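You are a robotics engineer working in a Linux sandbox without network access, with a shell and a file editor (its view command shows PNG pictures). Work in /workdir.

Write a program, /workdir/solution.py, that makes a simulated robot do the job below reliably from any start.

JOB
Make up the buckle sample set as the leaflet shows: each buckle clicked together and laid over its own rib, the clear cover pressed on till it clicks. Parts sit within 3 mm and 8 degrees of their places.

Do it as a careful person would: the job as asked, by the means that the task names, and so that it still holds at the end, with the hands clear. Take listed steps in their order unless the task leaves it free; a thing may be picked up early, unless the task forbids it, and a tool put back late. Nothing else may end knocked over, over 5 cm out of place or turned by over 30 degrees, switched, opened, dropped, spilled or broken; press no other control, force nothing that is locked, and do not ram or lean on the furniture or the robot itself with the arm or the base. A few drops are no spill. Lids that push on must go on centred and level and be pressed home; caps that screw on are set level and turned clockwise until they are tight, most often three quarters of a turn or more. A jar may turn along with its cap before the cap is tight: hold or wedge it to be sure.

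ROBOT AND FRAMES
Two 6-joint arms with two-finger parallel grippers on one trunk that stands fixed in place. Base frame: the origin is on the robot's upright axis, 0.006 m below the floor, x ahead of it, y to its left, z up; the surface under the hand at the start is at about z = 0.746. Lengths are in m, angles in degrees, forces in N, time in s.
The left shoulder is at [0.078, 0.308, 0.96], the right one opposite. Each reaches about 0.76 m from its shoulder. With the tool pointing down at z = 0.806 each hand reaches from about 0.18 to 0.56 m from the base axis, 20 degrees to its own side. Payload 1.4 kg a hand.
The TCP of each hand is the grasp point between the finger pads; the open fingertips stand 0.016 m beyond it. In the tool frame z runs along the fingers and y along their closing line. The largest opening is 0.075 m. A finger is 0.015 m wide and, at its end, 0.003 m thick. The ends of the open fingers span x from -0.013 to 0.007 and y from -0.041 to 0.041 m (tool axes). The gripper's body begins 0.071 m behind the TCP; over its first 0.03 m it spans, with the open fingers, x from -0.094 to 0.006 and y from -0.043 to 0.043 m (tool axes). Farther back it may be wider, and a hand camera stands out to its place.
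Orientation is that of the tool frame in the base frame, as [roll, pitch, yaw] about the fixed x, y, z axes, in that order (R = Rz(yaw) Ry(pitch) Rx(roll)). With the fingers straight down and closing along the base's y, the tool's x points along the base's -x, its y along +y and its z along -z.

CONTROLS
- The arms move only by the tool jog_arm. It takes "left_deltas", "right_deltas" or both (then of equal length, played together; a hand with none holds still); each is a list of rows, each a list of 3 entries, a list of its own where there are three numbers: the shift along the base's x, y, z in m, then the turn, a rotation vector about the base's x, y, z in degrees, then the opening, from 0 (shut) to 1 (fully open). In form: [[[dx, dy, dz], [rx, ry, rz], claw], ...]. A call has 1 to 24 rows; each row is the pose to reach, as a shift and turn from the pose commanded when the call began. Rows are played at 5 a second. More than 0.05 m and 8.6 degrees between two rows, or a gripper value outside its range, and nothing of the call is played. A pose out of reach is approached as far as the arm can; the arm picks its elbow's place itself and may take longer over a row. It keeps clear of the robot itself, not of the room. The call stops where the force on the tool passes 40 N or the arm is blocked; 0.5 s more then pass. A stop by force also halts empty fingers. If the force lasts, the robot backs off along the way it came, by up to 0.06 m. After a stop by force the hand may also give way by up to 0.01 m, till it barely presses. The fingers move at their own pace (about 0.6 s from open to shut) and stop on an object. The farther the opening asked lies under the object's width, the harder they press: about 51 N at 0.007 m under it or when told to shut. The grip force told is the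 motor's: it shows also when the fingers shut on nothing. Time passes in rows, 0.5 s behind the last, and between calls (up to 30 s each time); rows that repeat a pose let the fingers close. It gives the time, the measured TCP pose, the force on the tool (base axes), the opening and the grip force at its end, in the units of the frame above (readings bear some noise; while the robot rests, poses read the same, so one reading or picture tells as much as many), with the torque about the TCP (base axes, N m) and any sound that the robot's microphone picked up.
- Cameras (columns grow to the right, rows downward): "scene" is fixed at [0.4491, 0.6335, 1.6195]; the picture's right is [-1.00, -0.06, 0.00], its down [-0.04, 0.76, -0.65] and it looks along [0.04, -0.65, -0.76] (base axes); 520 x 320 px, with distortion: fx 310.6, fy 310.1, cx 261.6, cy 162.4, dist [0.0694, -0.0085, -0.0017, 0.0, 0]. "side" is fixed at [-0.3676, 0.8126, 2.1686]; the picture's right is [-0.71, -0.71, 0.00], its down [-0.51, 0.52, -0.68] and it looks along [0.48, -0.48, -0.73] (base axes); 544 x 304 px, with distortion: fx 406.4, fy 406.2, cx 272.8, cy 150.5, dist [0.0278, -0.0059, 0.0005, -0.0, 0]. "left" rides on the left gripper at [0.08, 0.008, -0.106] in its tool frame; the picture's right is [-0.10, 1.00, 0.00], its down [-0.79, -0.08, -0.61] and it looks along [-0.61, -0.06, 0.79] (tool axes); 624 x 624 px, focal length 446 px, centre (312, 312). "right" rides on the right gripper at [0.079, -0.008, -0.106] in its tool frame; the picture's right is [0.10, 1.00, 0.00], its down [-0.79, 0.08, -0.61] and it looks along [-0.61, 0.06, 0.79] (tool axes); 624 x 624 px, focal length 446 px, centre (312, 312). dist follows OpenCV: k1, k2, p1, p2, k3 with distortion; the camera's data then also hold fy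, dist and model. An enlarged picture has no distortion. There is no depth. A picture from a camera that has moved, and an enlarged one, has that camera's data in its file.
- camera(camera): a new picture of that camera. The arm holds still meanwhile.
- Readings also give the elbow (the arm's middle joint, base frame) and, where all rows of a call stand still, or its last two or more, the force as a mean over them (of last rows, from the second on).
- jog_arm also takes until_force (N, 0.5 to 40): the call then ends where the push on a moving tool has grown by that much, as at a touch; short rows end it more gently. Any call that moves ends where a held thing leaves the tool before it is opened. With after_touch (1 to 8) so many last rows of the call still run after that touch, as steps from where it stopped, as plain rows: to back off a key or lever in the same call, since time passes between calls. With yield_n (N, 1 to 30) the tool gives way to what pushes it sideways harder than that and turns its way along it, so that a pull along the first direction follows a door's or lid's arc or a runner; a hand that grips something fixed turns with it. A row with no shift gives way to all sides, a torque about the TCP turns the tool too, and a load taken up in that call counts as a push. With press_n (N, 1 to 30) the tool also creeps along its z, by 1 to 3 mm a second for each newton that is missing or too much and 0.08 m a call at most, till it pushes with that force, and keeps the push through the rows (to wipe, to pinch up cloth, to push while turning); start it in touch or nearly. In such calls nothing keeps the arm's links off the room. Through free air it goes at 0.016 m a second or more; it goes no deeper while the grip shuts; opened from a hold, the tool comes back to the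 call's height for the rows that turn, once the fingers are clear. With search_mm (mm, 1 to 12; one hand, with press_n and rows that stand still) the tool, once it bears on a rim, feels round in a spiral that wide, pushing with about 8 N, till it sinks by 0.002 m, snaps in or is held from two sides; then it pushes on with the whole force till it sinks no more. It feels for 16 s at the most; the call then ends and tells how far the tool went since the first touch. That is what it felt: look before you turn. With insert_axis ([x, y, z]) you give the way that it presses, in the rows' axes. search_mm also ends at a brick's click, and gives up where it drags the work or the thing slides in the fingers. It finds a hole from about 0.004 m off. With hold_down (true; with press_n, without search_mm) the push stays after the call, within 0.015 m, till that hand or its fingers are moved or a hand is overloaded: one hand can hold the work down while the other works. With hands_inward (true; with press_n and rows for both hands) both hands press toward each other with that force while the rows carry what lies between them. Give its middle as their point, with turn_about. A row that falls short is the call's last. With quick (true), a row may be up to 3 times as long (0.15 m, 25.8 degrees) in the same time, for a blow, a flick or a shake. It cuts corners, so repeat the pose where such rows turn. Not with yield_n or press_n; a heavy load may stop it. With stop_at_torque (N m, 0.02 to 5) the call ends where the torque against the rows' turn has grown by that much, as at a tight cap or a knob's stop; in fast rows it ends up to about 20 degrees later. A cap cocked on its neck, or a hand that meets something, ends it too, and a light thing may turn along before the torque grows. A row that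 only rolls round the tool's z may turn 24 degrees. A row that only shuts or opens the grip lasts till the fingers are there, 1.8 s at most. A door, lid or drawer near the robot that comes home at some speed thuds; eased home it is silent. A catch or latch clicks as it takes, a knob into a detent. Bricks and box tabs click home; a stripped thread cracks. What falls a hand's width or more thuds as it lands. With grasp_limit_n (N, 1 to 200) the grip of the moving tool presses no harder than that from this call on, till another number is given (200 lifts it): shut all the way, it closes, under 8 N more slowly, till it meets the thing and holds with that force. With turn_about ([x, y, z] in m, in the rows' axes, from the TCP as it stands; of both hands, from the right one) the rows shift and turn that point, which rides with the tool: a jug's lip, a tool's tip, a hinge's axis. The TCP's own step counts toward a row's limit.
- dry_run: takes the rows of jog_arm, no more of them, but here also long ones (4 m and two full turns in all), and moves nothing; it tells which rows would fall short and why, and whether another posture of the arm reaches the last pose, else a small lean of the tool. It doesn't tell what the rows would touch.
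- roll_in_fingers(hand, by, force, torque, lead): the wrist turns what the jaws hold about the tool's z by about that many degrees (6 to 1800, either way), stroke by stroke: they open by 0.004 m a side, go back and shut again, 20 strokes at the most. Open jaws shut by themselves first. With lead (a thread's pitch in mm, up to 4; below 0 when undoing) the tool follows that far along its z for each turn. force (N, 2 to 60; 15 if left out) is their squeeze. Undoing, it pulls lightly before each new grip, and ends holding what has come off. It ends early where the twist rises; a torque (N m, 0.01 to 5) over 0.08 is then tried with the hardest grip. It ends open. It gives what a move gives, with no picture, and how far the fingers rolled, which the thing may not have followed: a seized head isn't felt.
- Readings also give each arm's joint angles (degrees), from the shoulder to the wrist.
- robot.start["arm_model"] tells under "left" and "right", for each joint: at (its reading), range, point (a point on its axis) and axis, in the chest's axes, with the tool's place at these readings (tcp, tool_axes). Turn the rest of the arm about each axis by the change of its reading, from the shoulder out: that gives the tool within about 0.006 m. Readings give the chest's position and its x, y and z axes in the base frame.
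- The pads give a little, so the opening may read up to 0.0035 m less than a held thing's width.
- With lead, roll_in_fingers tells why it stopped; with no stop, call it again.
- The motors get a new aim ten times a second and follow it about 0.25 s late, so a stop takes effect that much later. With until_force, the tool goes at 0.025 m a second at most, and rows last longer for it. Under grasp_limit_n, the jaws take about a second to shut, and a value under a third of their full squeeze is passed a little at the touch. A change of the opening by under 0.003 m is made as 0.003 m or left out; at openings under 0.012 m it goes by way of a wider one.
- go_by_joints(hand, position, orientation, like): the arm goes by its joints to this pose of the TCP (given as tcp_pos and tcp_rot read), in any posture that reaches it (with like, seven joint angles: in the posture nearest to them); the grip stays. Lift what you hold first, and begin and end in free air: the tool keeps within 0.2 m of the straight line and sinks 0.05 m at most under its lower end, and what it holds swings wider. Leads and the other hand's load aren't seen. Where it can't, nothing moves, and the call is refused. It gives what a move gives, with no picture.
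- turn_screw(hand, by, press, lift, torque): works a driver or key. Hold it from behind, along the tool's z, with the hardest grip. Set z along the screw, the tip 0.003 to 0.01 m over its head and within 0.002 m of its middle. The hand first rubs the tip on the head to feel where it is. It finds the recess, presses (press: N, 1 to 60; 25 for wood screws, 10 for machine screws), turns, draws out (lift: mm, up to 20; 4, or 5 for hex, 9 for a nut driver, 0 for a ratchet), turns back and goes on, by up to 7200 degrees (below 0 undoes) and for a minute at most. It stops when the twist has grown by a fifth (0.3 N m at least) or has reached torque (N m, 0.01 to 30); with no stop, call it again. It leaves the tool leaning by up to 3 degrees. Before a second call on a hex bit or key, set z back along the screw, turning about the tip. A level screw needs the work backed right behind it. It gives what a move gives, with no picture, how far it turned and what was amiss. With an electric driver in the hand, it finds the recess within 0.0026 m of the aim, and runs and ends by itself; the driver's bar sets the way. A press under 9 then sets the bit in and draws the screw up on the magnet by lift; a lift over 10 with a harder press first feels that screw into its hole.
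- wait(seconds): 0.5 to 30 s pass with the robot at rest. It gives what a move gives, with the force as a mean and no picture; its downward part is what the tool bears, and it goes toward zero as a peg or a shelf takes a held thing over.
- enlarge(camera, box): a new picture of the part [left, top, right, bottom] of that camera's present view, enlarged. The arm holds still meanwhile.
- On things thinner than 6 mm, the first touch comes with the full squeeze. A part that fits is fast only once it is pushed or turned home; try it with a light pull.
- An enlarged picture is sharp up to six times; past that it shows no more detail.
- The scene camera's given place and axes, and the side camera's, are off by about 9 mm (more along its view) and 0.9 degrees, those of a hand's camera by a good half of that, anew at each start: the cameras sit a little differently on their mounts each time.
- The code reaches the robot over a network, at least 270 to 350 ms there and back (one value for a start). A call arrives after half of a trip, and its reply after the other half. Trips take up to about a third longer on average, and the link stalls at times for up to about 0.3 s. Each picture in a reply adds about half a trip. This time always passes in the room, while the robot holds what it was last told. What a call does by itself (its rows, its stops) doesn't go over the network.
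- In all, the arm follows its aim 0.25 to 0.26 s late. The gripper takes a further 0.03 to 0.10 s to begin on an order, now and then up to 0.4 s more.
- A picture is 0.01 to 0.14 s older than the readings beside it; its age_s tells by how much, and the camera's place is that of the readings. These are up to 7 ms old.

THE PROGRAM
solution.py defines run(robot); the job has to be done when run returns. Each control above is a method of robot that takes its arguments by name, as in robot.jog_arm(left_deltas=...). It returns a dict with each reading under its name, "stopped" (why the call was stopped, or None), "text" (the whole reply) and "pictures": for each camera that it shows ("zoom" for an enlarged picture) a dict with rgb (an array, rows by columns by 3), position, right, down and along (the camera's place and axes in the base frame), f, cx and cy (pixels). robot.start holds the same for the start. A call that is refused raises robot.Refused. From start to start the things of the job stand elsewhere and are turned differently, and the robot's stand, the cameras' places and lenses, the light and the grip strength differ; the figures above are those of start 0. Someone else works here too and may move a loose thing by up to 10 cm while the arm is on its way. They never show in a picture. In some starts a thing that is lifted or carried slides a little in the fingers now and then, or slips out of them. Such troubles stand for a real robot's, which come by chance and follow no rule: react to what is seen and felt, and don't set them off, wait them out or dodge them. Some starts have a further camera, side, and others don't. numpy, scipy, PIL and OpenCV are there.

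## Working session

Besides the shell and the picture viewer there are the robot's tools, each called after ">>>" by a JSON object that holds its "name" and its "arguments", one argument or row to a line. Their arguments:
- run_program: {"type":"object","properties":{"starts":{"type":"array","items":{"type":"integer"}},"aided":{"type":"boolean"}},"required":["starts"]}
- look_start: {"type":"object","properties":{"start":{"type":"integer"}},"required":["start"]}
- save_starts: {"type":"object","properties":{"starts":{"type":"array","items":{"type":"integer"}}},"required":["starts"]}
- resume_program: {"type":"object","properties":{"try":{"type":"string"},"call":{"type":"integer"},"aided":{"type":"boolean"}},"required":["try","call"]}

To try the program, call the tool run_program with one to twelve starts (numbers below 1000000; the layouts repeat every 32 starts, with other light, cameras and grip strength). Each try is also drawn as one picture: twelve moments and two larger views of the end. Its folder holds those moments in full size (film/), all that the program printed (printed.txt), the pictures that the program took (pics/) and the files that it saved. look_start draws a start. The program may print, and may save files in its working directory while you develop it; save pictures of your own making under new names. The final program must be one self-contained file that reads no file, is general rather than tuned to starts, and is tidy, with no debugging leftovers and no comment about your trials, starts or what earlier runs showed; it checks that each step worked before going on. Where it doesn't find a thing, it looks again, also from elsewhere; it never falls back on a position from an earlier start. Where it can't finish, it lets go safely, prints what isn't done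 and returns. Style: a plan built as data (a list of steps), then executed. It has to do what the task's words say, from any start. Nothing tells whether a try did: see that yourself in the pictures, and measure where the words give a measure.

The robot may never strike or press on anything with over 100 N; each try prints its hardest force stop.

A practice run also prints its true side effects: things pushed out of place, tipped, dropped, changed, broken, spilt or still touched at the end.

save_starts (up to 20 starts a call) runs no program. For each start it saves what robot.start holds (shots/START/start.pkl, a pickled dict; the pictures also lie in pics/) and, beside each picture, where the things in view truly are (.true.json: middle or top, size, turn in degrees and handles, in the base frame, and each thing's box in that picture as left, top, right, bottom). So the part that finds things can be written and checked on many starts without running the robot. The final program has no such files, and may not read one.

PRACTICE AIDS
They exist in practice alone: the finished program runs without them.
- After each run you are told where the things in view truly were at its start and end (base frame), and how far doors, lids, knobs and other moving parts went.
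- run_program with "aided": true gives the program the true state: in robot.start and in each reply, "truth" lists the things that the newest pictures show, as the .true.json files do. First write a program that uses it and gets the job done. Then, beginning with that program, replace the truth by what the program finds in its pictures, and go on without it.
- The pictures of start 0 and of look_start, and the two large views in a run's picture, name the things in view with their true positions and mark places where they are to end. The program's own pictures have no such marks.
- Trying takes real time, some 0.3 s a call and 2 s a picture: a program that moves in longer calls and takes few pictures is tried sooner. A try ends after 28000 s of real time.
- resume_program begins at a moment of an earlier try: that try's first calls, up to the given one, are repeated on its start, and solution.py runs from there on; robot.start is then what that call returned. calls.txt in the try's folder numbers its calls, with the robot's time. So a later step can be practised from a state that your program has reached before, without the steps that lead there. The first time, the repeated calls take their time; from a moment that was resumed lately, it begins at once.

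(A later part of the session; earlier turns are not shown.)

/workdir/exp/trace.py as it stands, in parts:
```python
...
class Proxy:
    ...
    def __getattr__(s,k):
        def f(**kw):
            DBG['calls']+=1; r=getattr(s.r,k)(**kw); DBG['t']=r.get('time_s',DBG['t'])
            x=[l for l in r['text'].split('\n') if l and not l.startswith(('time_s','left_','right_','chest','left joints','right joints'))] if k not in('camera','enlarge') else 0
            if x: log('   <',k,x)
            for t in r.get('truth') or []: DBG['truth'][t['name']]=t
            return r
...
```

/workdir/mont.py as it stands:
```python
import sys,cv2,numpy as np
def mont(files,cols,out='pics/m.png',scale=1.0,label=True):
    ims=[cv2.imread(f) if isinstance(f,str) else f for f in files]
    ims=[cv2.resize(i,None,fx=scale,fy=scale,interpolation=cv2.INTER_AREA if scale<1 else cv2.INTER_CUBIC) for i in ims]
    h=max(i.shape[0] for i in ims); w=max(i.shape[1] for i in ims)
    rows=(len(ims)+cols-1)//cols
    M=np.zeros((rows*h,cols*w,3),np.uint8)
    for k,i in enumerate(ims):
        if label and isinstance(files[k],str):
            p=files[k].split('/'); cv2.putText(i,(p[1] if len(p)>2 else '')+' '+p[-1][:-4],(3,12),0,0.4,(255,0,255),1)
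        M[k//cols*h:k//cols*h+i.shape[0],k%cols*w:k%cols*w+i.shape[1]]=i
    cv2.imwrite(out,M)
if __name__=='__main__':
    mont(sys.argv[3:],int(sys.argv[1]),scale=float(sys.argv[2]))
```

```bash
cd /workdir; sed -i "s/'left joints','right joints'))/'stops so far'))/" exp/trace.py; grep -v "\['stops so far" runs/025_start7/printed.txt | cut -c1-200 | sed -n '/draw the base/,$p' | head -170
```

```text
[ 40   80] STEP draw the base near cpu 12
[ 40   80]   choose base ('right', 'yaw', 270, 'x', -9, 'tilt', 0, 55.3, None)
[ 42   97]   locate r v024 base:1.00/471 [ 348.9 -132.9   -0.5   80.3    0.1]
[ 44  104]   land [-1.74 -1.23 -1.18] [0.32 0.43 0.08] F [-0.1 -0.4  0.1]
[ 45  106]    grip 31.3
[ 45  106]   take width 31.3 31.3
[ 52  125]   locate r v025 base:0.76/437 [ 363.6   -0.1    1.5 -129.4    0.8]
[ 52  125] STEP lay the red housing over its rib cpu 13
[ 52  125]   choose red housing ('left', 'yaw', 90, 'x', 0, 'tilt', 16, 58.0, None)
[ 57  142]     search v027 red housing [654. 104. 735.] 0.21 148
[ 57  142]     search v027 red tongue [654. 104. 735.] 0.16 173
[ 58  142]     search v028 red housing [806. 196. 735.] 0.35 175
[ 58  142]     search v028 red tongue [806. 196. 735.] 0.35 172
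[ 59  142]     search v029 red housing [658.  40. 735.] 0.22 126
[ 59  142]     search v029 red tongue [658.  40. 735.] 0.16 152
[ 59  142]   spot v029 missing ['red housing']
[ 59  142]   locate l v029 red housing:0.22/126 red tongue:0.16/152 [543.6 105.9   0.2 -67.3   0.7]
[ 59  142]   take width 75.0 34
lay the red housing over its rib: the red housing is not where it was
[ 59  142] STEP let go safely cpu 16
[ 61  151] STEP find the parts cpu 16
[ 64  156]     search v031 red housing [458. 140. 735.] 0.9 175
[ 64  156]     search v031 red tongue [458. 140. 735.] 0.41 248
[ 64  156]   spot v031 missing []
[ 64  156]     base [ 363.6   -0.1    1.5 -129.4    0.8]
[ 64  156]     red housing [458.1 135.3   0.3 -71.    0.3]
[ 64  156]     green housing [570.8  45.    0.1 -93.2   0.4]
[ 64  156]     black housing [ 409.8  230.9   -0.5 -105.7    0.2]
[ 64  156]     red tongue [ 469.5 -316.2   -0.9 -129.7    0.9]
[ 64  156]     green tongue [ 613.4 -238.6   -0.6 -117.7    0.5]
[ 64  156]     black tongue [ 563.8 -336.6   -1.   -62.3    0.6]
[ 64  156]     cover [ 549.6 -100.6   -1.1   11.9    0.9]
[ 64  156] STEP lay the red housing over its rib cpu 17
[ 64  156]   choose red housing ('left', 'yaw', 90, 'x', 0, 'tilt', 0, 58.0, None)
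[ 66  163]   locate l v032 red housing:0.89/149 [448.9 143.   -5.4 -69.1   1.1]
[ 69  172]   land [-0.67  0.3   1.05] [ 0.14  0.29 -0.24] F [ 1.1 -0.4 -0.3]
[ 70  174]    grip 33.1
[ 70  174]   take width 33.1 34
[ 73  180]   watch v033 red housing:1.00/131 base:0.92/166 seat[-1.37  9.6  24.12  2.02  0.99 -0.22] B [ 360.     2.4    0.6 -129.5    0.9]
[ 75  184]   watch v034 red housing:1.00/131 base:0.92/172 seat[-0.96  6.26 25.39  1.43  1.04 -0.2 ] B [ 360.3    2.2    0.2 -129.4    0.9]
[ 80  194]   watch v035 red housing:1.00/131 base:0.93/166 seat[-0.42  5.44 20.94  1.03  1.14  0.25] B [ 359.9    2.4   -0.3 -129.5    1. ]
[ 82  198]   watch v036 red housing:1.00/131 base:1.00/199 seat[ 0.62 -2.66 10.72 -1.05  1.02  0.15] B [ 360.9    1.5   -4.  -129.5    1. ]
[ 84  201]   watch v037 red housing:1.00/131 base:1.00/185 seat[ 0.42  0.46 17.22 -0.21  1.11  0.17] B [ 361.2    2.    -3.  -129.5    0.9]
[ 86  204]   watch v038 red housing:1.00/131 base:0.99/181 seat[-0.4   2.27 16.71  0.23  1.18 -0.38] B [ 361.7    1.3   -3.1 -129.5    0.9]
[ 91  214]   watch v039 red housing:1.00/131 base:0.99/173 seat[-0.    2.58 14.98  0.3   1.2   0.03] B [ 361.6    1.7   -3.1 -129.5    0.8]
[ 93  218]   watch v040 red housing:0.84/131 base:0.99/175 seat[-0.67  0.23  3.45 -1.43  0.85 -0.73] B [ 359.     3.    -3.6 -128.8    0.8]
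[ 97  225]   locate l v041 base:0.99/184 red housing:0.88/160 seat[-0.38  0.08  0.    0.    0.   -0.24]
[ 97  225] STEP lay the green housing over its rib cpu 20
[ 97  225]   choose green housing ('left', 'yaw', 90, 'x', 0, 'tilt', 28, 65.0, array([ 492.,   20., -159.]))
[ 99  230]   locate l v042 green housing:0.99/145 [565.6  56.1  -5.8 -91.    0.7]
[102  238]   land [-0.18  0.58  0.38] [ 0.41  0.07 -0.03] F [ 0.6 -0.7 -0.7]
[103  240]    grip 40.2
[103  240]   take width 40.2 41
[108  254]   choose green housing ('right', 'yaw', 90, 'x', 0, 'tilt', 0, 65.0, None)
[113  269]   locate r v043 green housing:0.96/185 [ 505.8    5.5    1.1 -159.2    0.4]
[113  269]   take width 75.0 41
[113  269]   choose green housing ('left', 'yaw', 90, 'x', 0, 'tilt', 16, 65.0, None)
[118  284]   locate l v044 green housing:0.94/181 [ 504.1    3.9   -4.7 -159.2    0.8]
[124  300]   land [-3.53  3.81 -1.45] [ 0.88  0.1  -0.44] F [ 1.2 -0.9  0.4]
[125  302]    grip 40.2
[125  302]   take width 40.2 41
[127  307]   watch v045 green housing:1.00/134 base:0.99/93 seat[-2.82  3.61 23.71  1.3   0.62 -0.46] B [ 360.8    0.9   -2.5 -128.4    0.7]
[130  312]   watch v046 green housing:1.00/134 base:1.00/93 seat[ 0.57  6.27 23.81  1.9  -0.29 -0.29] B [ 361.2    0.7   -1.9 -128.4    0.7]
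[132  316]   watch v047 green housing:0.80/135 base:0.78/108 seat[ 0.08 -0.64  1.12 -1.05 -0.13  0.1 ] B [ 357.5    3.4   -2.3 -128.8    0.7]
[136  324]   locate l v048 base:0.99/97 green housing:0.85/178 seat[-0.05 -0.2   0.02  0.01 -0.   -0.01]
[136  324] STEP lay the black housing over its rib cpu 21
[136  324]   choose black housing ('left', 'yaw', 90, 'x', 0, 'tilt', 0, 73.0, None)
[138  329]   locate l v049 black housing:0.99/149 [ 397.8  238.2   -4.5 -103.8    1.4]
[140  336]   land [0.57 2.26 0.38] [-0.48  0.09 -0.25] F [ 0.6 -0.3  0.4]
[141  338]    grip 48.4
[141  338]   take width 48.4 49
[143  343]   watch v050 black housing:0.99/183 base:0.99/72 seat[ 0.67  4.64 27.21  0.28 -0.42  1.76] B [ 357.2    3.9   -1.8 -129.2    0.7]
[154  368]   watch v051 black housing:0.99/183 base:0.98/91 seat[ 0.35  1.65 22.54 -0.03 -1.29  0.04] B [ 358.4    2.7   -1.6 -129.2    0.7]
[158  375]   watch v052 black housing:0.99/183 base:0.99/72 seat[ 0.12  3.87 20.97  0.33 -1.34  0.54] B [ 357.9    2.8   -1.6 -129.2    0.7]
lay the black housing over its rib: the left hand does not come to its place
[168  397] STEP let go safely cpu 23
[169  399]    grip 48.2
[174  412] STEP lay the black housing over its rib cpu 23
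[174  412]   choose black housing ('left', 'yaw', 90, 'x', 0, 'tilt', 2, 73.0, None)
[176  415]   locate l v053 black housing:1.00/210 [ 259.1 -121.     0.4 -128.6    0.1]
[179  423]   land [-0.45  2.02 -0.44] [ 0.16  0.41 -0.33] F [ 0.5 -2.9 -1. ]
[180  425]    grip 48.1
[180  425]   take width 48.1 49
[182  429]   watch v054 black housing:1.00/181 base:1.00/81 seat[-2.86  1.   21.67  1.19 -0.01  0.31] B [ 357.7    2.7   -1.6 -129.2    0.6]
[186  437]   watch v055 black housing:0.99/181 base:0.99/68 seat[ 1.07  3.41 20.73  1.63 -1.15 -0.03] B [ 357.9    3.1   -1.6 -129.2    0.6]
[188  442]   watch v056 black housing:0.81/181 base:0.99/72 seat[ 0.37 -0.71  3.34 -1.18 -0.7   0.75] B [ 354.2    7.5   -2.2 -130.     0.7]
[192  449]   locate l v057 base:1.00/100 black housing:0.84/214 seat[ 0.32 -0.46  0.02  0.01 -0.    0.92]
[192  449] STEP line up the red tongue cpu 24
[192  449]   choose red tongue ('right', 'yaw', 90, 'x', 0, 'tilt', 0, 58.0, None)
[196  461]   locate r v058 red tongue:0.96/234 [ 477.2 -310.5   -0.6 -128.1    0. ]
[199  470]   land [-1.1   0.41  1.08] [-0.21  0.26  0.04] F [1.  0.  0.1]
[200  472]    grip 33.1
[200  472]   take width 33.1 34
[203  480]   watch v059 red tongue:1.00/101 base:0.90/112 seat[-2.19 -2.41 14.07  0.67  0.83 -0.52] B [ 357.5    7.8   -1.9 -129.8    0.7]
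[214  503]   watch v060 red tongue:1.00/98 base:0.92/115 seat[-6.04  0.22 13.2   1.32  1.38 -0.22] B [ 357.4    7.6   -1.8 -129.6    0.7]
[216  506]   watch v061 red tongue:0.91/116 base:0.89/101 seat[-2.16  0.28  4.08  2.15  0.11 -0.24] B [ 357.2    7.3   -1.7 -129.6    0.7]
[218  510]   watch v062 red tongue:0.93/115 base:0.90/105 seat[-2.25 -0.19  5.02  1.8   0.27 -0.19] B [ 357.9    7.9   -1.6 -129.7    0.7]
[229  531]   watch v063 red tongue:0.91/117 base:0.91/103 seat[-2.4   0.1   4.64  1.96  0.13 -0.32] B [ 357.5    7.8   -1.6 -129.6    0.7]
[240  553]   watch v064 red tongue:0.92/116 base:0.92/104 seat[-2.29 -0.02  4.69  2.    0.02 -0.19] B [ 357.4    7.6   -1.6 -129.6    0.7]
[251  574]   watch v065 red tongue:0.92/117 base:0.91/105 seat[-2.23  0.01  4.5   1.95  0.04  0.04] B [ 357.4    7.7   -1.5 -129.6    0.7]
[262  596]   watch v066 red tongue:0.92/118 base:0.91/103 seat[-1.38 -2.48  4.55  1.44  0.06  0.67] B [ 358.8    7.1   -1.4 -130.2    0.7]
[268  609]   watch v067 red tongue:0.90/121 base:0.92/103 seat[-1.31 -1.19  3.3   1.59  0.16  0.9 ] B [ 359.3    6.9   -1.2 -130.7    0.7]
[272  616]   locate r v068 base:1.00/172 red tongue:0.94/190 seat[-2.04 -0.06 -0.   -0.   -0.    1.24]
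[272  616] STEP line up the red tongue cpu 29
[272  616]   choose red tongue ('right', 'yaw', 90, 'x', 0, 'tilt', 0, 58.0, None)
[274  620]   locate r v069 base:1.00/163 red tongue:0.94/205 seat[-2.01 -0.26 -0.   -0.    0.    1.26]
[279  633]   land [-1.87  0.57  1.39] [-0.06 -0.21 -0.35] F [-0.6 -0.3  0.2]
[280  635]    grip 33.0
[280  635]   take width 33.0 34
[282  638]   watch v070 red tongue:1.00/93 base:1.00/114 seat[-3.78 -1.05 13.73  0.07  1.11 -0.77] B [ 358.3    7.6    2.1 -130.9    0.5]
[285  644]   watch v071 red tongue:1.00/97 base:1.00/117 seat[-6.74  0.16 13.48  0.01  1.98 -0.1 ] B [ 357.8    7.6    2.4 -130.9    0.4]
[287  647]   watch v072 red tongue:1.00/92 base:1.00/115 seat[-4.65 -0.05 13.43  0.49  1.51 -0.19] B [ 358.     7.9    2.3 -131.     0.4]
[290  652]   watch v073 red tongue:1.00/95 base:1.00/118 seat[-6.16 -0.17 13.57  0.11  1.87 -0.11] B [ 357.9    7.7    2.5 -131.     0.4]
[292  655]   watch v074 red tongue:0.89/118 base:1.00/100 seat[-1.65 -0.01  3.03  1.13  0.42 -0.24] B [ 357.6    7.5    2.3 -130.9    0.4]
[296  663]   locate r v075 base:1.00/174 red tongue:0.92/192 seat[-1.63 -0.61 -0.   -0.   -0.    0.07]
[296  663] STEP push the red tongue in cpu 32
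[298  669]   locate r v076 base:0.99/108 red housing:0.97/175 red tongue:0.83/257 seat[-0.01 -2.07 -0.   -0.    0.    1.62]
[301  679]   land [-3.64 -0.93 -0.95] [-0.1   0.29 -0.1 ] F [ 2.6  1.8 -1.4]
[304  685]   locate r v077 base:0.99/159 red housing:0.95/118 red tongue:0.96/137 seat[-0.55 24.07 -0.    0.   -0.   -0.23]
[304  685] STEP click the red buckle shut cpu 33
[306  688]   locate r v078 base:0.99/147 red housing:0.98/120 red tongue:0.96/127 seat[-0.55 24.06 -0.    0.   -0.   -0.24]
[312  703]   land [-0.48  0.55  3.69] [ 0.09 -0.05 -0.07] F [-0.1 -0.7  2. ]
[313  705]    < jog_arm ['heard: snap']
[313  705]    grip 45.8
[315  710] STEP line up the green tongue cpu 34
[315  710]   choose green tongue ('right', 'yaw', 90, 'x', 0, 'tilt', 16, 65.0, None)
[317  715]   locate r v079 green tongue:0.88/249 [ 620.8 -225.7    0.2 -115.9    0.2]
[317  715]   take width 74.7 41
[317  715]   choose green tongue ('right', 'yaw', 90, 'x', 0, 'tilt', 22, 65.0, array([ 379., -149., -133.]))
[319  718]   locate r v080 green tongue:0.89/247 [ 620.4 -226.2    0.5 -115.9    0.3]
[325  734]   land [-0.89  0.2  -1.44] [-0.09 -0.11 -0.03] F [ 1.2  0.7 -0.8]
[326  736]    grip 40.2
[326  736]   take width 40.2 41
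[332  753]   choose green tongue ('right', 'yaw', 90, 'x', 0, 'tilt', 0, 65.0, None)
[334  756]   locate r v081 green tongue:0.86/274 [ 377.5 -148.2   -0.6 -134.1    0.1]
[336  762]   land [0.94 0.05 1.05] [-0.04 -0.34  0.03] F [-0.6  0.4 -0.5]
[337  764]    grip 40.0
[337  764]   take width 40.0 41
[339  768]   watch v082 green tongue:0.95/133 base:1.00/172 seat[-6.01 -0.03 12.31  0.52  1.12 -0.98] B [ 361.     6.3    1.6 -132.6    0.5]
[341  772]   watch v083 green tongue:0.81/162 base:1.00/136 seat[-0.66  0.04  1.24  0.82 -0.46 -0.94] B [ 360.3    5.9    1.4 -132.5    0.4]
[345  779]   locate r v084 base:0.99/145 green tongue:0.85/221 seat[-0.61  0.59 -0.01 -0.01 -0.   -0.81]
[345  779] STEP push the green tongue in cpu 36
[348  787]   locate r v085 base:1.00/142 green housing:0.94/189 green tongue:0.74/292 seat[-0.26 -1.07 -0.    0.    0.   -0.23]
[352  799]   land [-1.71 -1.47  0.57] [-0.23 -0.02  0.28] F [-0.7 -0.9 -0.1]
[355  806]   locate r v086 base:0.99/218 green housing:0.93/138 green tongue:0.94/142 seat[-0.57 28.03 -0.    0.   -0.   -0.14]
[355  806] STEP click the green buckle shut cpu 38
[357  809]   locate r v087 base:1.00/208 green housing:0.93/136 green tongue:0.94/140 seat[-0.57 28.05 -0.    0.   -0.   -0.14]
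[363  824]   land [1.38 1.23 3.81] [ 0.08 -0.39 -0.09] F [1.9 1.1 2.3]
[364  826]    < jog_arm ['heard: snap']
[364  826]    grip 49.7
[366  830] STEP line up the black tongue cpu 38
[366  830]   choose black tongue ('right', 'yaw', 90, 'x', 0, 'tilt', 4, 73.0, None)
[369  837]   locate r v088 black tongue:0.84/304 [ 573.2 -325.4    0.1  -60.4    0.4]
[374  850]   land [-2.16  1.41 -0.77] [-0.19  0.29  0.04] F [ 2.3  0.  -1. ]
[375  852]    grip 48.1
[375  852]   take width 48.1 49
[378  862]   watch v089 black tongue:0.87/142 base:1.00/105 seat[-6.    2.92  0.85 -2.84  2.49  0.67] B [ 362.2    4.9    1.9 -132.4    0.5]
[384  876]   watch v090 black tongue:1.00/111 base:1.00/133 seat[-5.94 -2.09 18.76  1.86  3.13 -0.29] B [ 362.1    4.6    2.  -132.4    0.4]
[389  888]   watch v091 black tongue:0.86/145 base:0.99/97 seat[-3.6  -5.89 13.48 -0.38  2.07  0.36] B [ 362.1    5.     1.8 -132.4    0.4]
[393  898]   watch v092 black tongue:0.91/95 base:0.86/153 seat[-7.94  7.58 11.77 -8.86  3.21 -0.74] B [ 363.7    4.     1.7 -131.7    0.3]
[397  907]   watch v093 black tongue:0.88/92 base:0.79/121 seat[-5.81 -0.13 10.38  1.6   3.14  1.27] B [ 363.6    4.     2.1 -131.7    0.3]
[400  914]   watch v094 black tongue:0.75/107 base:1.00/74 seat[-2.   -6.9   2.11 -4.78  1.79  1.16] B [ 363.1    4.     2.3 -131.5    0.2]
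[402  918]   watch v095 black tongue:0.92/88 base:0.81/114 seat[-5.46 -9.62 11.87 -2.85  2.89  1.09] B [ 363.4    4.     2.2 -131.6    0.2]
[406  924]   watch v096 black tongue:0.90/88 base:0.85/121 seat[-6.33 -0.73 10.2   0.6   2.04 -0.44] B [ 363.8    3.9    2.2 -131.7    0.1]
[408  928]   watch v097 black tongue:0.96/81 base:0.78/111 seat[-4.59 -0.19  6.78  0.53  1.26 -0.76] B [ 363.1    3.7    2.2 -131.6    0.1]
[410  931]   watch v098 black tongue:0.93/88 base:0.93/120 seat[-6.57 -0.98 11.11  0.96  1.9  -0.76] B [ 363.6    3.8    2.1 -131.7    0.1]
[412  935]   watch v099 black tongue:0.96/82 base:0.79/110 seat[-4.51 -0.65  7.09  0.87  1.03 -1.13] B [ 363.2    3.6    2.1 -131.6    0. ]
[414  938]   watch v100 black tongue:0.88/90 base:0.95/122 seat[-6.58 -1.87 12.95  2.    1.83 -1.1 ] B [ 363.7    3.6    2.1 -131.8    0.1]
[425  964]   watch v101 black tongue:0.84/97 base:0.93/131 seat[-8.34 -1.19 11.46 -0.57  1.53  0.39] B [ 363.7    3.8    2.1 -131.8    0.1]
[427  968]   watch v102 black tongue:0.91/90 base:0.95/124 seat[-7.18 -0.41 11.32 -0.57  1.2  -0.22] B [ 363.7    3.6    2.2 -131.8    0.1]
```

View /workdir/runs/025_start7/film.png

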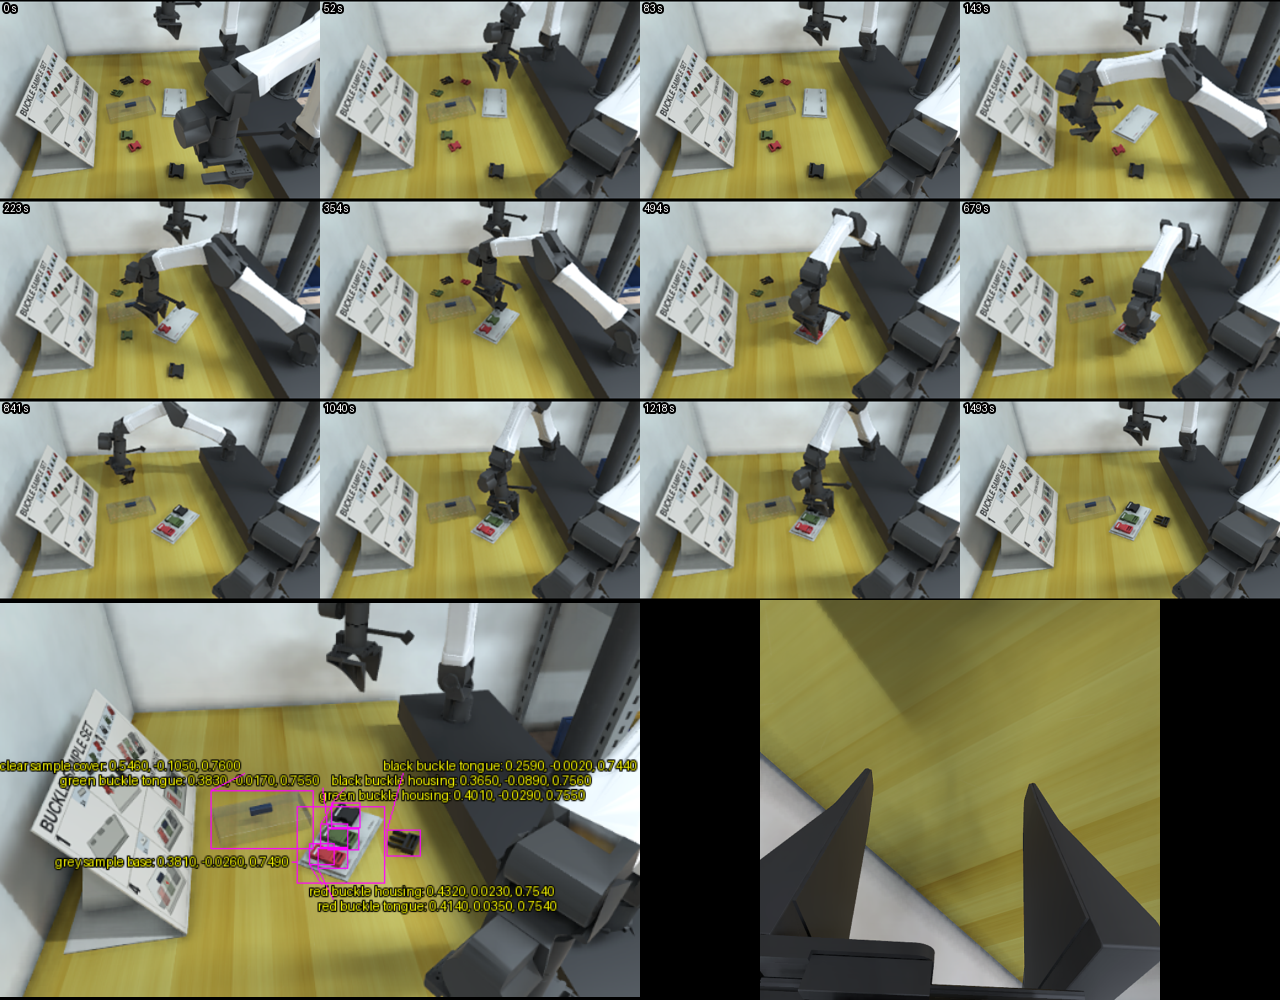

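```bash
cd /workdir && grep -v "\['stops so far" runs/025_start7/printed.txt | cut -c1-230 | sed -n '/v102/,$p' | head -48; echo; grep -v search runs/025_start12/printed.txt | cut -c1-200 | sed -n '/draw the base/,$p' | grep -v "grip \|take width" | head -135
```

```text
[427  968]   watch v102 black tongue:0.91/90 base:0.95/124 seat[-7.18 -0.41 11.32 -0.57  1.2  -0.22] B [ 363.7    3.6    2.2 -131.8    0.1]
[429  972]   watch v103 black tongue:0.96/83 base:0.78/115 seat[-4.85 -0.34  7.28 -0.26  0.38 -0.7 ] B [ 363.2    3.3    1.9 -131.6    0.1]
line up the black tongue: the black tongue does not go into its seat
[430  975] STEP let go safely cpu 50
[431  977]    grip 48.1
[436  991] STEP line up the black tongue cpu 50
[436  991]   choose black tongue ('right', 'yaw', 90, 'x', 0, 'tilt', 0, 73.0, None)
[438  994]   locate r v104 black tongue:0.86/319 [ 289.5   92.7    0.9 -131.7    0.2]
[442 1005]   land [-1.38 -1.06 -1.02] [-0.02 -0.72 -0.07] F [ 0.2 -1.   5.4]
[442 1005]   take width 74.9 49
line up the black tongue: the right arm was stopped: stopped in row 5 (right hand): the force on the tool passed its limit at 40 N (the readings are from after the stop); the commanded pose is now the measured one
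[442 1005] STEP let go safely cpu 51
[444 1009] STEP line up the black tongue cpu 51
[444 1009]   choose black tongue ('right', 'yaw', 90, 'x', 0, 'tilt', 0, 73.0, None)
[447 1012]   locate r v105 black tongue:0.87/316 [ 289.7   92.7    1.1 -131.7    0.2]
[450 1021]   land [-2.04 -1.61 -0.57] [ 0.27 -0.25 -0.04] F [ 1.3 -1.2  2.5]
[451 1023]    grip 48.1
[451 1023]   take width 48.1 49
[453 1027]   watch v106 black tongue:0.81/170 base:0.99/92 seat[-2.39 -1.39 15.55 14.44  0.65 -0.37] B [ 364.1    3.3    1.2 -131.8    0.1]
[455 1030]   watch v107 black tongue:0.86/210 base:1.00/94 seat[-5.81  1.    9.44  2.67  2.08  0.71] B [ 364.1    2.8    0.7 -131.8    0.1]
[458 1037]   watch v108 black tongue:0.84/212 base:1.00/89 seat[-7.78 -2.92 10.91  1.6   2.09 -0.93] B [ 365.7    1.     0.8 -130.7    0.1]
[465 1053]   watch v109 black tongue:0.85/210 base:1.00/95 seat[-7.49 -0.08 11.11  1.58  2.7  -0.17] B [ 366.3   -0.1    0.5 -130.2    0.1]
[468 1059]   watch v110 black tongue:0.85/208 base:1.00/93 seat[-7.64 -1.55 11.36  1.38  2.83 -0.72] B [ 367.8   -1.8    0.5 -129.3    0.1]
[472 1067]   watch v111 black tongue:0.85/211 base:0.99/92 seat[-6.97 -1.24 10.03  1.39  2.87 -0.31] B [ 368.3   -3.4   -0.  -128.6    0.1]
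[474 1070]   watch v112 black tongue:0.83/222 base:0.99/92 seat[-6.92 -1.31 10.12  1.34  3.08 -0.23] B [ 368.7   -3.     0.2 -128.6    0. ]
[485 1093]   watch v113 black tongue:0.85/212 base:1.00/91 seat[-6.92 -0.59 10.19  1.41  3.16 -0.43] B [ 369.3   -3.8    0.2 -128.2    0.1]
[496 1116]   watch v114 black tongue:0.86/207 base:1.00/92 seat[-7.13 -1.01 10.33  1.52  3.35 -0.56] B [ 370.4   -5.1    0.2 -127.6    0.1]
[507 1141]   watch v115 black tongue:0.85/198 base:1.00/89 seat[-7.3  -0.63 10.49  2.54  2.4  -1.68] B [ 371.3   -7.     0.1 -126.6    0.1]
[518 1164]   watch v116 black tongue:0.85/207 base:1.00/93 seat[-7.44 -1.66 10.83  2.21  3.   -1.07] B [ 372.9   -8.6    0.1 -125.7    0.1]
[524 1178]   watch v117 black tongue:0.86/201 base:1.00/90 seat[-7.16 -1.68  9.88  2.04  2.55 -1.31] B [ 374.5  -10.8   -0.2 -124.5    0.1]
[526 1181]   watch v118 black tongue:0.84/218 base:1.00/90 seat[-7.17 -1.75 10.03  1.9   2.71 -1.26] B [ 374.6  -10.7    0.1 -124.6    0.1]
[537 1203]   watch v119 black tongue:0.86/207 base:0.98/90 seat[-6.28 -0.84 10.14  2.05  3.03 -0.41] B [ 375.5  -11.5   -0.2 -124.5    0.1]
[548 1224]   watch v120 black tongue:0.86/201 base:1.00/86 seat[-7.76 -3.34 10.2   2.26  2.94 -2.05] B [ 377.7  -14.1   -0.1 -123.1    0.1]
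[559 1248]   watch v121 black tongue:0.85/204 base:1.00/90 seat[-8.36 -2.93 10.33  1.76  3.   -1.74] B [ 379.8  -16.5   -0.1 -121.6    0.1]
[564 1260]   watch v122 black tongue:0.86/193 base:1.00/101 seat[-7.24  2.83 12.71  2.36  2.89 -0.65] B [ 379.7  -17.1    0.1 -121.5    0.2]
[566 1264]   watch v123 black tongue:0.85/199 base:0.98/93 seat[-5.92  2.06 10.09  2.18  2.3  -0.71] B [ 379.4  -17.3   -0.6 -121.4    0.1]
[568 1267]   watch v124 black tongue:0.85/198 base:0.98/93 seat[-5.91  1.99 10.3   2.12  2.37 -0.69] B [ 379.6  -17.1   -0.3 -121.5    0.2]
[572 1274]   watch v125 black tongue:0.87/197 base:1.00/93 seat[-5.82  2.02 10.27  2.23  2.39 -0.67] B [ 379.7  -17.1   -0.2 -121.5    0.2]
[583 1296]   watch v126 black tongue:0.86/195 base:0.99/93 seat[-5.58  2.24 10.34  2.37  2.32 -0.64] B [ 379.6  -17.3   -0.3 -121.5    0.2]
[594 1317]   watch v127 black tongue:0.86/196 base:0.99/93 seat[-5.35  2.31 10.25  2.64  2.35 -0.54] B [ 379.5  -17.1   -0.2 -121.4    0.2]
[605 1339]   watch v128 black tongue:0.88/194 base:0.99/93 seat[-5.37  2.27 10.35  2.75  2.45 -0.41] B [ 379.7  -17.2   -0.4 -121.5    0.2]
[617 1363]   watch v129 black tongue:0.88/192 base:0.99/92 seat[-5.48  2.4  10.15  2.93  2.11 -0.79] B [ 379.7  -17.4   -0.7 -121.5    0.2]
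line up the black tongue: the black tongue does not go into its seat
[618 1366] STEP let go safely cpu 64
[619 1368]    grip 48.1
[624 1381] STEP line up the black tongue cpu 64
[624 1381]   choose black tongue ('right', 'yaw', 270, 'x', 0, 'tilt', 4, 73.0, array([ 287.,   62., -121.]))
[627 1392]   locate r v130 black tongue:0.78/333 [ 256.6    5.     0.5 -121.9    0.2]

[ 40   78] STEP draw the base near cpu 12
[ 40   78]   choose red housing ('left', 'yaw', 90, 'x', 0, 'tilt', 0, 58.0, array([ 421.,  157., -110.]))
[ 42   96]   locate l v024 red housing:0.99/146 [407.4  71.3  -1.1 -81.1   0.4]
[ 47  108]   land [-0.81  1.07  0.87] [ 0.14 -0.24 -0.  ] F [ 0.9 -1.4 -0.3]
[ 53  124]   choose base ('right', 'yaw', 180, 'x', -9, 'tilt', 0, 28.7, None)
[ 56  134]   locate r v025 base:1.00/347 [470.  -90.   -0.1 148.7   0. ]
[ 62  148]   land [1.03 2.07 6.97] [-0.69 -0.35 -0.08] F [0.2 0.8 0.2]
draw the base near: the fingers missed the base
[ 63  150] STEP let go safely cpu 13
[ 65  155] STEP draw the base near cpu 13
[ 65  155]   choose base ('right', 'yaw', 180, 'x', -9, 'tilt', 0, 28.7, None)
[ 67  157]   locate r v026 base:0.36/320 [470.  -90.   -0.1 148.7   0. ]
draw the base near: the base is not where it was
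[ 67  157] STEP let go safely cpu 14
[ 69  162] STEP find the base cpu 14
[ 72  167]   spot v028 missing []
[ 72  167]     base [409.8 -36.3   0.6 150.1   0.4]
[ 72  167] STEP draw the base near cpu 15
[ 72  167]   choose base ('right', 'yaw', 180, 'x', -9, 'tilt', 0, 28.7, None)
[ 74  174]   locate r v029 base:0.99/357 [410.2 -34.9   0.3 148.6   0.1]
[ 77  183]   land [-1.6   1.06 -0.92] [0.07 0.56 0.35] F [ 0.6 -0.8  0.8]
[ 85  201]   locate r v030 base:0.87/305 [ 364.2    1.7    2.4 -129.9    0.4]
[ 85  201] STEP lay the red housing over its rib cpu 15
[ 85  201]   choose red housing ('left', 'yaw', 90, 'x', 0, 'tilt', 0, 58.0, None)
[ 89  213]   locate l v031 red housing:0.99/147 [ 438.3  151.3   -1.1 -108.9    0.3]
[ 91  219]   land [-1.89  1.64  0.61] [ 0.33  0.49 -0.29] F [ 0.5  0.9 -0.6]
[ 94  225]   watch v032 red housing:1.00/132 base:0.98/173 seat[-1.91  3.66 20.51  0.88  0.64  0.41] B [ 362.1    2.1   -0.4 -130.     0.4]
[ 99  236]   watch v033 red housing:1.00/132 base:0.97/173 seat[-0.22  4.32 20.54  1.14  0.29  0.42] B [ 362.4    2.    -0.8 -130.1    0.4]
[101  239]   watch v034 red housing:1.00/132 base:0.98/172 seat[-0.35  4.65 20.58  1.23  0.34  0.32] B [ 362.5    2.    -0.9 -130.1    0.4]
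[103  243]   watch v035 red housing:0.83/131 base:0.99/199 seat[-0.17  0.42  1.16 -1.88  0.01 -1.26] B [ 358.1    4.4   -0.9 -128.6    0.3]
[107  250]   locate l v036 base:0.99/187 red housing:0.87/159 seat[-0.22  0.43 -0.01 -0.    0.   -1.19]
[107  250] STEP lay the green housing over its rib cpu 17
[107  250]   choose green housing ('left', 'yaw', 90, 'x', 0, 'tilt', 0, 65.0, None)
[109  255]   locate l v037 green housing:0.96/181 [ 502.5  222.3   -1.3 -139.8    0.4]
[112  263]   land [-0.88  1.72  0.57] [-0.11  0.27 -0.27] F [ 1.6 -0.5  0.1]
[115  270]   watch v038 green housing:1.00/154 base:1.00/137 seat[ 0.16  5.27 22.8   0.86 -0.59  0.53] B [ 359.4    3.2   -0.3 -128.5    0.3]
[117  275]   watch v039 green housing:0.82/154 base:0.93/109 seat[-0.67 -0.32  1.5  -1.99 -0.19 -0.2 ] B [ 354.6    6.7   -0.2 -127.8    0.4]
[121  282]   locate l v040 base:0.99/167 green housing:0.85/171 seat[-0.53 -0.12 -0.   -0.   -0.   -0.04]
[121  282] STEP lay the black housing over its rib cpu 18
[121  282]   choose black housing ('left', 'yaw', 90, 'x', 0, 'tilt', 28, 73.0, array([ 421.,  -45., -128.]))
[123  288]   locate l v041 black housing:1.00/201 [638.2 247.6  -2.7 -99.8   1.5]
[127  298]   land [-1.62  2.13 -0.11] [-0.09  0.28 -0.31] F [ 1.8  0.  -0.2]
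[134  316]   choose black housing ('right', 'yaw', 90, 'x', 0, 'tilt', 0, 73.0, None)
[138  330]   locate r v042 black housing:1.00/196 [ 440.5  -56.9   -0.3 -126.3    0.2]
[141  338]   land [-1.44  0.08 -0.84] [ 0.17  0.16 -0.05] F [ 3.2 -0.4  2.1]
[144  344]   watch v043 black housing:1.00/179 base:0.97/93 seat[-6.87  2.2  27.6   0.09  1.94 -0.39] B [ 354.6    6.9   -0.1 -127.6    0.3]
[147  350]   watch v044 black housing:1.00/179 base:0.96/96 seat[-7.47  2.25 27.41  0.45  2.21  0.28] B [ 355.4    7.1   -0.1 -127.7    0.4]
[149  354]   watch v045 black housing:0.81/179 base:0.97/73 seat[ 1.17 -0.07  2.11 -0.94 -1.91  1.09] B [ 349.9    3.3    0.  -128.6    0.4]
[153  362]   locate r v046 base:0.97/79 black housing:0.84/216 seat[ 0.98 -0.07  0.03  0.01  0.    0.73]
[153  362] STEP line up the red tongue cpu 20
[153  362]   choose red tongue ('right', 'yaw', 90, 'x', 0, 'tilt', 0, 58.0, None)
[155  367]   locate r v047 red tongue:0.93/239 [ 444.7 -345.    -0.9 -111.7    0.2]
[157  374]   land [-2.1   0.61  0.49] [0.23 0.31 0.35] F [ 0.3  0.  -0.1]
[161  384]   watch v048 red tongue:0.95/110 base:0.99/108 seat[-3.29 -4.05 13.02 -0.26  0.96  0.18] B [ 355.2   10.6    2.4 -128.1    0.1]
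[165  392]   watch v049 red tongue:0.98/102 base:0.98/113 seat[-5.33  0.83 12.    0.98  1.29  0.  ] B [ 355.5   11.4    2.8 -128.1    0.2]
[167  396]   watch v050 red tongue:0.89/126 base:1.00/96 seat[-0.79  0.7   1.01  1.84 -0.25  0.07] B [ 354.9   10.8    2.9 -128.     0.2]
[171  403]   locate r v051 base:0.99/176 red tongue:0.92/192 seat[-0.79  0.49  0.    0.    0.    0.2 ]
[171  403] STEP push the red tongue in cpu 22
[173  410]   locate r v052 base:0.96/123 red housing:0.96/157 red tongue:0.85/257 seat[-1.78 -0.75 -0.01  0.    0.   -1.14]
[175  417]   land [-1.86  0.64  1.18] [-0.42 -0.09  0.19] F [ 0.4  0.  -0.6]
[178  423]   locate r v053 base:0.99/153 red housing:0.96/119 red tongue:0.98/127 seat[-0.47 24.2  -0.    0.01 -0.   -0.16]
[178  423] STEP click the red buckle shut cpu 23
[180  426]   locate r v054 base:1.00/161 red housing:0.97/120 red tongue:0.97/127 seat[-0.44 24.16 -0.    0.   -0.   -0.1 ]
[186  441]   land [1.12 2.83 4.  ] [ 0.3  -0.75 -0.26] F [2.  1.4 2.4]
[187  443]    < jog_arm ['heard: snap']
[189  448] STEP line up the green tongue cpu 23
[189  448]   choose green tongue ('right', 'yaw', 90, 'x', 0, 'tilt', 0, 65.0, None)
[191  452]   locate r v055 green tongue:0.84/274 [ 517.  -255.7   -0.8 -107.2    0.1]
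[194  461]   land [-1.4   2.35 -1.33] [0.08 0.37 0.08] F [2.5 0.  3. ]
[198  470]   watch v056 green tongue:0.96/136 base:1.00/163 seat[-9.88 -0.65 13.7   0.75  1.58 -1.02] B [ 357.2    7.6    2.1 -129.2    0.5]
[201  476]   watch v057 green tongue:0.97/131 base:1.00/184 seat[-6.32 -0.02 13.59  1.    1.02 -0.21] B [ 357.5    8.1    2.2 -129.3    0.6]
[203  480]   watch v058 green tongue:0.88/144 base:1.00/135 seat[ 0.11  0.16  4.61 18.97 -1.18 -0.13] B [ 356.7    7.3    2.1 -129.2    0.5]
[205  483]   watch v059 green tongue:0.88/142 base:1.00/135 seat[ 0.23  0.19  4.63 19.16 -1.17 -0.11] B [ 356.9    7.7    2.6 -129.2    0.5]
[208  490]   watch v060 green tongue:0.80/183 base:1.00/127 seat[ -6.42  -0.79   4.83 -16.9    1.3    0.62] B [ 356.1    7.1    2.4 -129.4    0.5]
[211  496]   watch v061 green tongue:0.90/140 base:1.00/183 seat[-2.76 -1.02  8.48  0.12  0.82 -0.21] B [ 356.9    7.4    2.  -129.3    0.6]
[214  502]   watch v062 green tongue:0.92/136 base:1.00/181 seat[-3.6   0.21  8.2   0.61  0.92 -0.3 ] B [ 357.     7.8    2.2 -129.2    0.6]
[216  505]   watch v063 green tongue:0.83/158 base:1.00/130 seat[-0.19 -0.13  0.95  0.49 -0.14 -0.3 ] B [ 356.3    7.1    1.9 -129.2    0.5]
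[220  512]   locate r v064 base:0.99/141 green tongue:0.87/232 seat[-0.02 -0.59 -0.01  0.   -0.    0.13]
[220  512] STEP push the green tongue in cpu 29
[223  520]   locate r v065 base:0.97/168 green housing:0.96/197 green tongue:0.78/293 seat[ 1.8  -1.88 -0.01  0.01 -0.01  1.45]
[228  534]   land [-1.88  0.33  0.53] [-0.41 -0.08  0.17] F [ 0.6 -0.3 -0.7]
[231  541]   locate r v066 base:0.98/202 green housing:0.92/138 green tongue:0.94/142 seat[-0.52 28.19 -0.01  0.01 -0.   -0.12]
[231  541] STEP click the green buckle shut cpu 31
[233  544]   locate r v067 base:1.00/197 green housing:0.96/136 green tongue:0.94/138 seat[-0.52 28.19 -0.01  0.01 -0.   -0.18]
[239  559]   land [-0.07  1.48  3.46] [ 0.    0.59 -0.4 ] F [0.9 0.3 2.1]
[240  561]    < jog_arm ['heard: snap']
[242  566] STEP line up the black tongue cpu 32
[242  566]   choose black tongue ('right', 'yaw', 90, 'x', 0, 'tilt', 0, 73.0, None)
[245  572]   locate r v068 black tongue:0.85/323 [ 469.4 -463.1   -0.5 -110.8    0.2]
[248  582]   land [-0.05  1.99 -1.01] [0.25 0.11 0.3 ] F [0.  0.  2.5]
[252  591]   watch v069 black tongue:0.93/161 base:1.00/132 seat[-6.63  1.68 17.99 15.79  1.51 -1.24] B [ 356.2    8.1    2.2 -128.9    0.6]
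[254  596]   watch v070 black tongue:0.85/194 base:0.98/88 seat[-7.55 -0.38  9.8   2.28  1.7  -0.34] B [ 356.5    6.8    2.2 -128.3    0.6]
[257  602]   watch v071 black tongue:0.86/191 base:0.99/84 seat[-7.66 -1.81 10.8   1.74  1.89 -1.42] B [ 358.5    4.7    2.2 -127.1    0.6]
[261  610]   watch v072 black tongue:0.86/192 base:0.99/85 seat[-8.27 -2.09 10.64  1.67  2.22 -1.98] B [ 360.     2.4    2.3 -125.8    0.6]
[266  621]   watch v073 black tongue:0.85/193 base:0.98/88 seat[-7.32 -0.35 10.51  1.71  2.86 -1.46] B [ 361.4    1.2    2.3 -125.2    0.6]
[271  631]   watch v074 black tongue:0.86/193 base:0.99/82 seat[-8.14 -3.21  9.16  1.82  3.02 -1.99] B [ 362.6   -1.6    2.4 -123.5    0.5]
[273  634]   watch v075 black tongue:0.86/233 base:0.98/84 seat[-8.25 -3.48  9.86  2.01  3.2  -1.96] B [ 364.    -1.5    2.4 -123.6    0.5]
[279  649]   watch v076 black tongue:0.84/186 base:0.98/104 seat[-8.98  2.27 14.89  2.25  3.3  -1.05] B [ 364.1   -2.4    1.4 -123.5    0.6]
[290  670]   watch v077 black tongue:0.84/186 base:0.96/105 seat[-8.43  2.97 14.43  2.75  3.17 -0.59] B [ 363.8   -2.5    1.  -123.6    0.6]
[301  691]   watch v078 black tongue:0.83/186 base:0.96/104 seat[-8.38  2.99 14.1   2.99  3.   -0.73] B [ 363.8   -2.4    1.1 -123.5    0.5]
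[312  713]   watch v079 black tongue:0.83/187 base:0.97/105 seat[-8.13  2.89 14.12  2.94  3.16 -0.19] B [ 363.9   -2.3    1.2 -123.5    0.5]
[324  737]   watch v080 black tongue:0.87/190 base:1.00/90 seat[-6.07  2.28  9.78  2.63  2.12 -0.55] B [ 362.7   -2.5    1.1 -123.5    0.5]
[326  740]   watch v081 black tongue:0.87/187 base:1.00/91 seat[-6.2   1.98 10.67  2.81  2.15 -0.53] B [ 363.4   -2.4    1.  -123.5    0.5]
[329  746]   watch v082 black tongue:0.84/191 base:1.00/89 seat[-9.71 -2.7  11.79  2.1   3.05 -2.  ] B [ 366.2   -5.2    1.1 -121.9    0.5]
[340  769]   watch v083 black tongue:0.83/185 base:1.00/104 seat[-8.86  2.42 14.06  2.45  3.45 -0.37] B [ 366.2   -6.4    1.  -121.8    0.5]
[342  772]   watch v084 black tongue:0.81/189 base:0.98/105 seat[-10.48   1.29  14.81   2.05   3.68  -1.43] B [ 366.7   -8.1    1.1 -120.9    0.4]
[353  796]   watch v085 black tongue:0.81/189 base:0.96/106 seat[-8.28  2.96 14.83  2.73  3.44 -0.19] B [ 367.3   -8.1    0.9 -120.8    0.4]
[365  820]   watch v086 black tongue:0.88/187 base:0.99/90 seat[-6.24  2.16 10.02  2.57  2.33 -0.87] B [ 366.6   -8.4    0.8 -120.5    0.4]
[367  823]   watch v087 black tongue:0.87/186 base:0.99/89 seat[-6.37  1.89 10.86  2.63  2.31 -0.86] B [ 367.4   -8.7    0.8 -120.6    0.4]
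[370  829]   watch v088 black tongue:0.87/186 base:0.99/85 seat[-9.89 -3.71 11.45  2.31  2.72 -3.09] B [ 370.3  -12.3    1.  -118.4    0.4]
[381  855]   watch v089 black tongue:0.87/184 base:0.99/86 seat[-7.2  -0.75 11.05  2.19  2.78 -1.49] B [ 372.1  -14.2    1.  -117.6    0.4]
[388  870]   watch v090 black tongue:0.81/181 base:0.96/103 seat[-11.58  -0.66  14.98   2.69   3.18  -2.45] B [ 374.2  -17.6    0.6 -115.5    0.4]
[395  885]   watch v091 black tongue:0.83/181 base:0.97/103 seat[-10.2    2.28  13.85   2.38   3.21  -1.62] B [ 374.7  -20.5    0.8 -114.9    0.4]
[407  910]   watch v092 black tongue:0.86/183 base:0.96/93 seat[-6.93  3.89 10.01  2.79  2.38 -0.12] B [ 373.   -21.7    0.7 -114.7    0.3]
line up the black tongue: the black tongue does not go into its seat
[408  913] STEP let go safely cpu 46
[414  928] STEP line up the black tongue cpu 46
[414  928]   choose black tongue ('right', 'yaw', 270, 'x', 0, 'tilt', 0, 73.0, array([ 286.,   62., -114.]))
[416  938]    < jog_arm ["right hand out of reach, approached as far as the arm can: row 17 (row 17: the arm would meet the robot's body; short by 0.012 m and 3.0 degrees)"]
[417  938]   locate r v093 black tongue:0.85/336 [ 260.6    6.1    1.1 -113.7    0.1]
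[418  940]    < jog_arm ["right hand out of reach, approached as far as the arm can: row 1 (row 1: the arm would meet the robot's body; short by 0.009 m and 1.0 degrees)"]
[419  942]    < jog_arm ["right hand out of reach, approached as far as the arm can: row 5 (row 5: the arm would meet the robot's body; short by 0.004 m and 0.0 degrees)"]
[420  944]    < jog_arm ["right hand out of reach, approached as far as the arm can: row 8 (row 8: the arm would meet the robot's body; short by 0.008 m and 0.0 degrees)"]
[421  949]    < jog_arm ["right hand out of reach, approached as far as the arm can: row 21 (row 21: the arm would meet the robot's body; short by 0.006 m and 1.0 degrees)"]
[436 1002]   land [ 45.76 -13.35  84.54] [  7.05   5.24 -14.45] F [-0.8  0.   1. ]
line up the black tongue: the right hand does not come to its place
[436 1002] STEP let go safely cpu 46
[438 1007] STEP line up the black tongue cpu 46
[438 1007]   choose black tongue ('right', 'yaw', 270, 'x', 0, 'tilt', 0, 73.0, array([ 286.,   62., -114.]))
line up the black tongue: the right arm did not arrive
[439 1011] STEP let go safely cpu 47
[441 1016] STEP line up the black tongue cpu 47
[441 1016]   choose black tongue ('right', 'yaw', 270, 'x', 0, 'tilt', 0, 73.0, array([ 286.,   62., -114.]))
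[443 1019]    < jog_arm ["right hand out of reach, approached as far as the arm can: row 7 (row 7: the arm would meet the robot's body; short by 0.008 m and 1.0 degrees)"]
[444 1019]   locate r v094 black tongue:0.86/338 [ 258.6    5.1    0.2 -113.8    0.1]
```

```bash
cd /workdir && python3 mont.py 3 0.85 runs/025_start12/v058.jpg runs/025_start12/v069.jpg runs/025_start12/v070.jpg runs/025_start7/v089.jpg runs/025_start7/v090.jpg runs/025_start7/v097.jpg  runs/025_start7/v036.jpg runs/025_start7/v035.jpg runs/025_start7/v062.jpg
```

```text
(no output)
```

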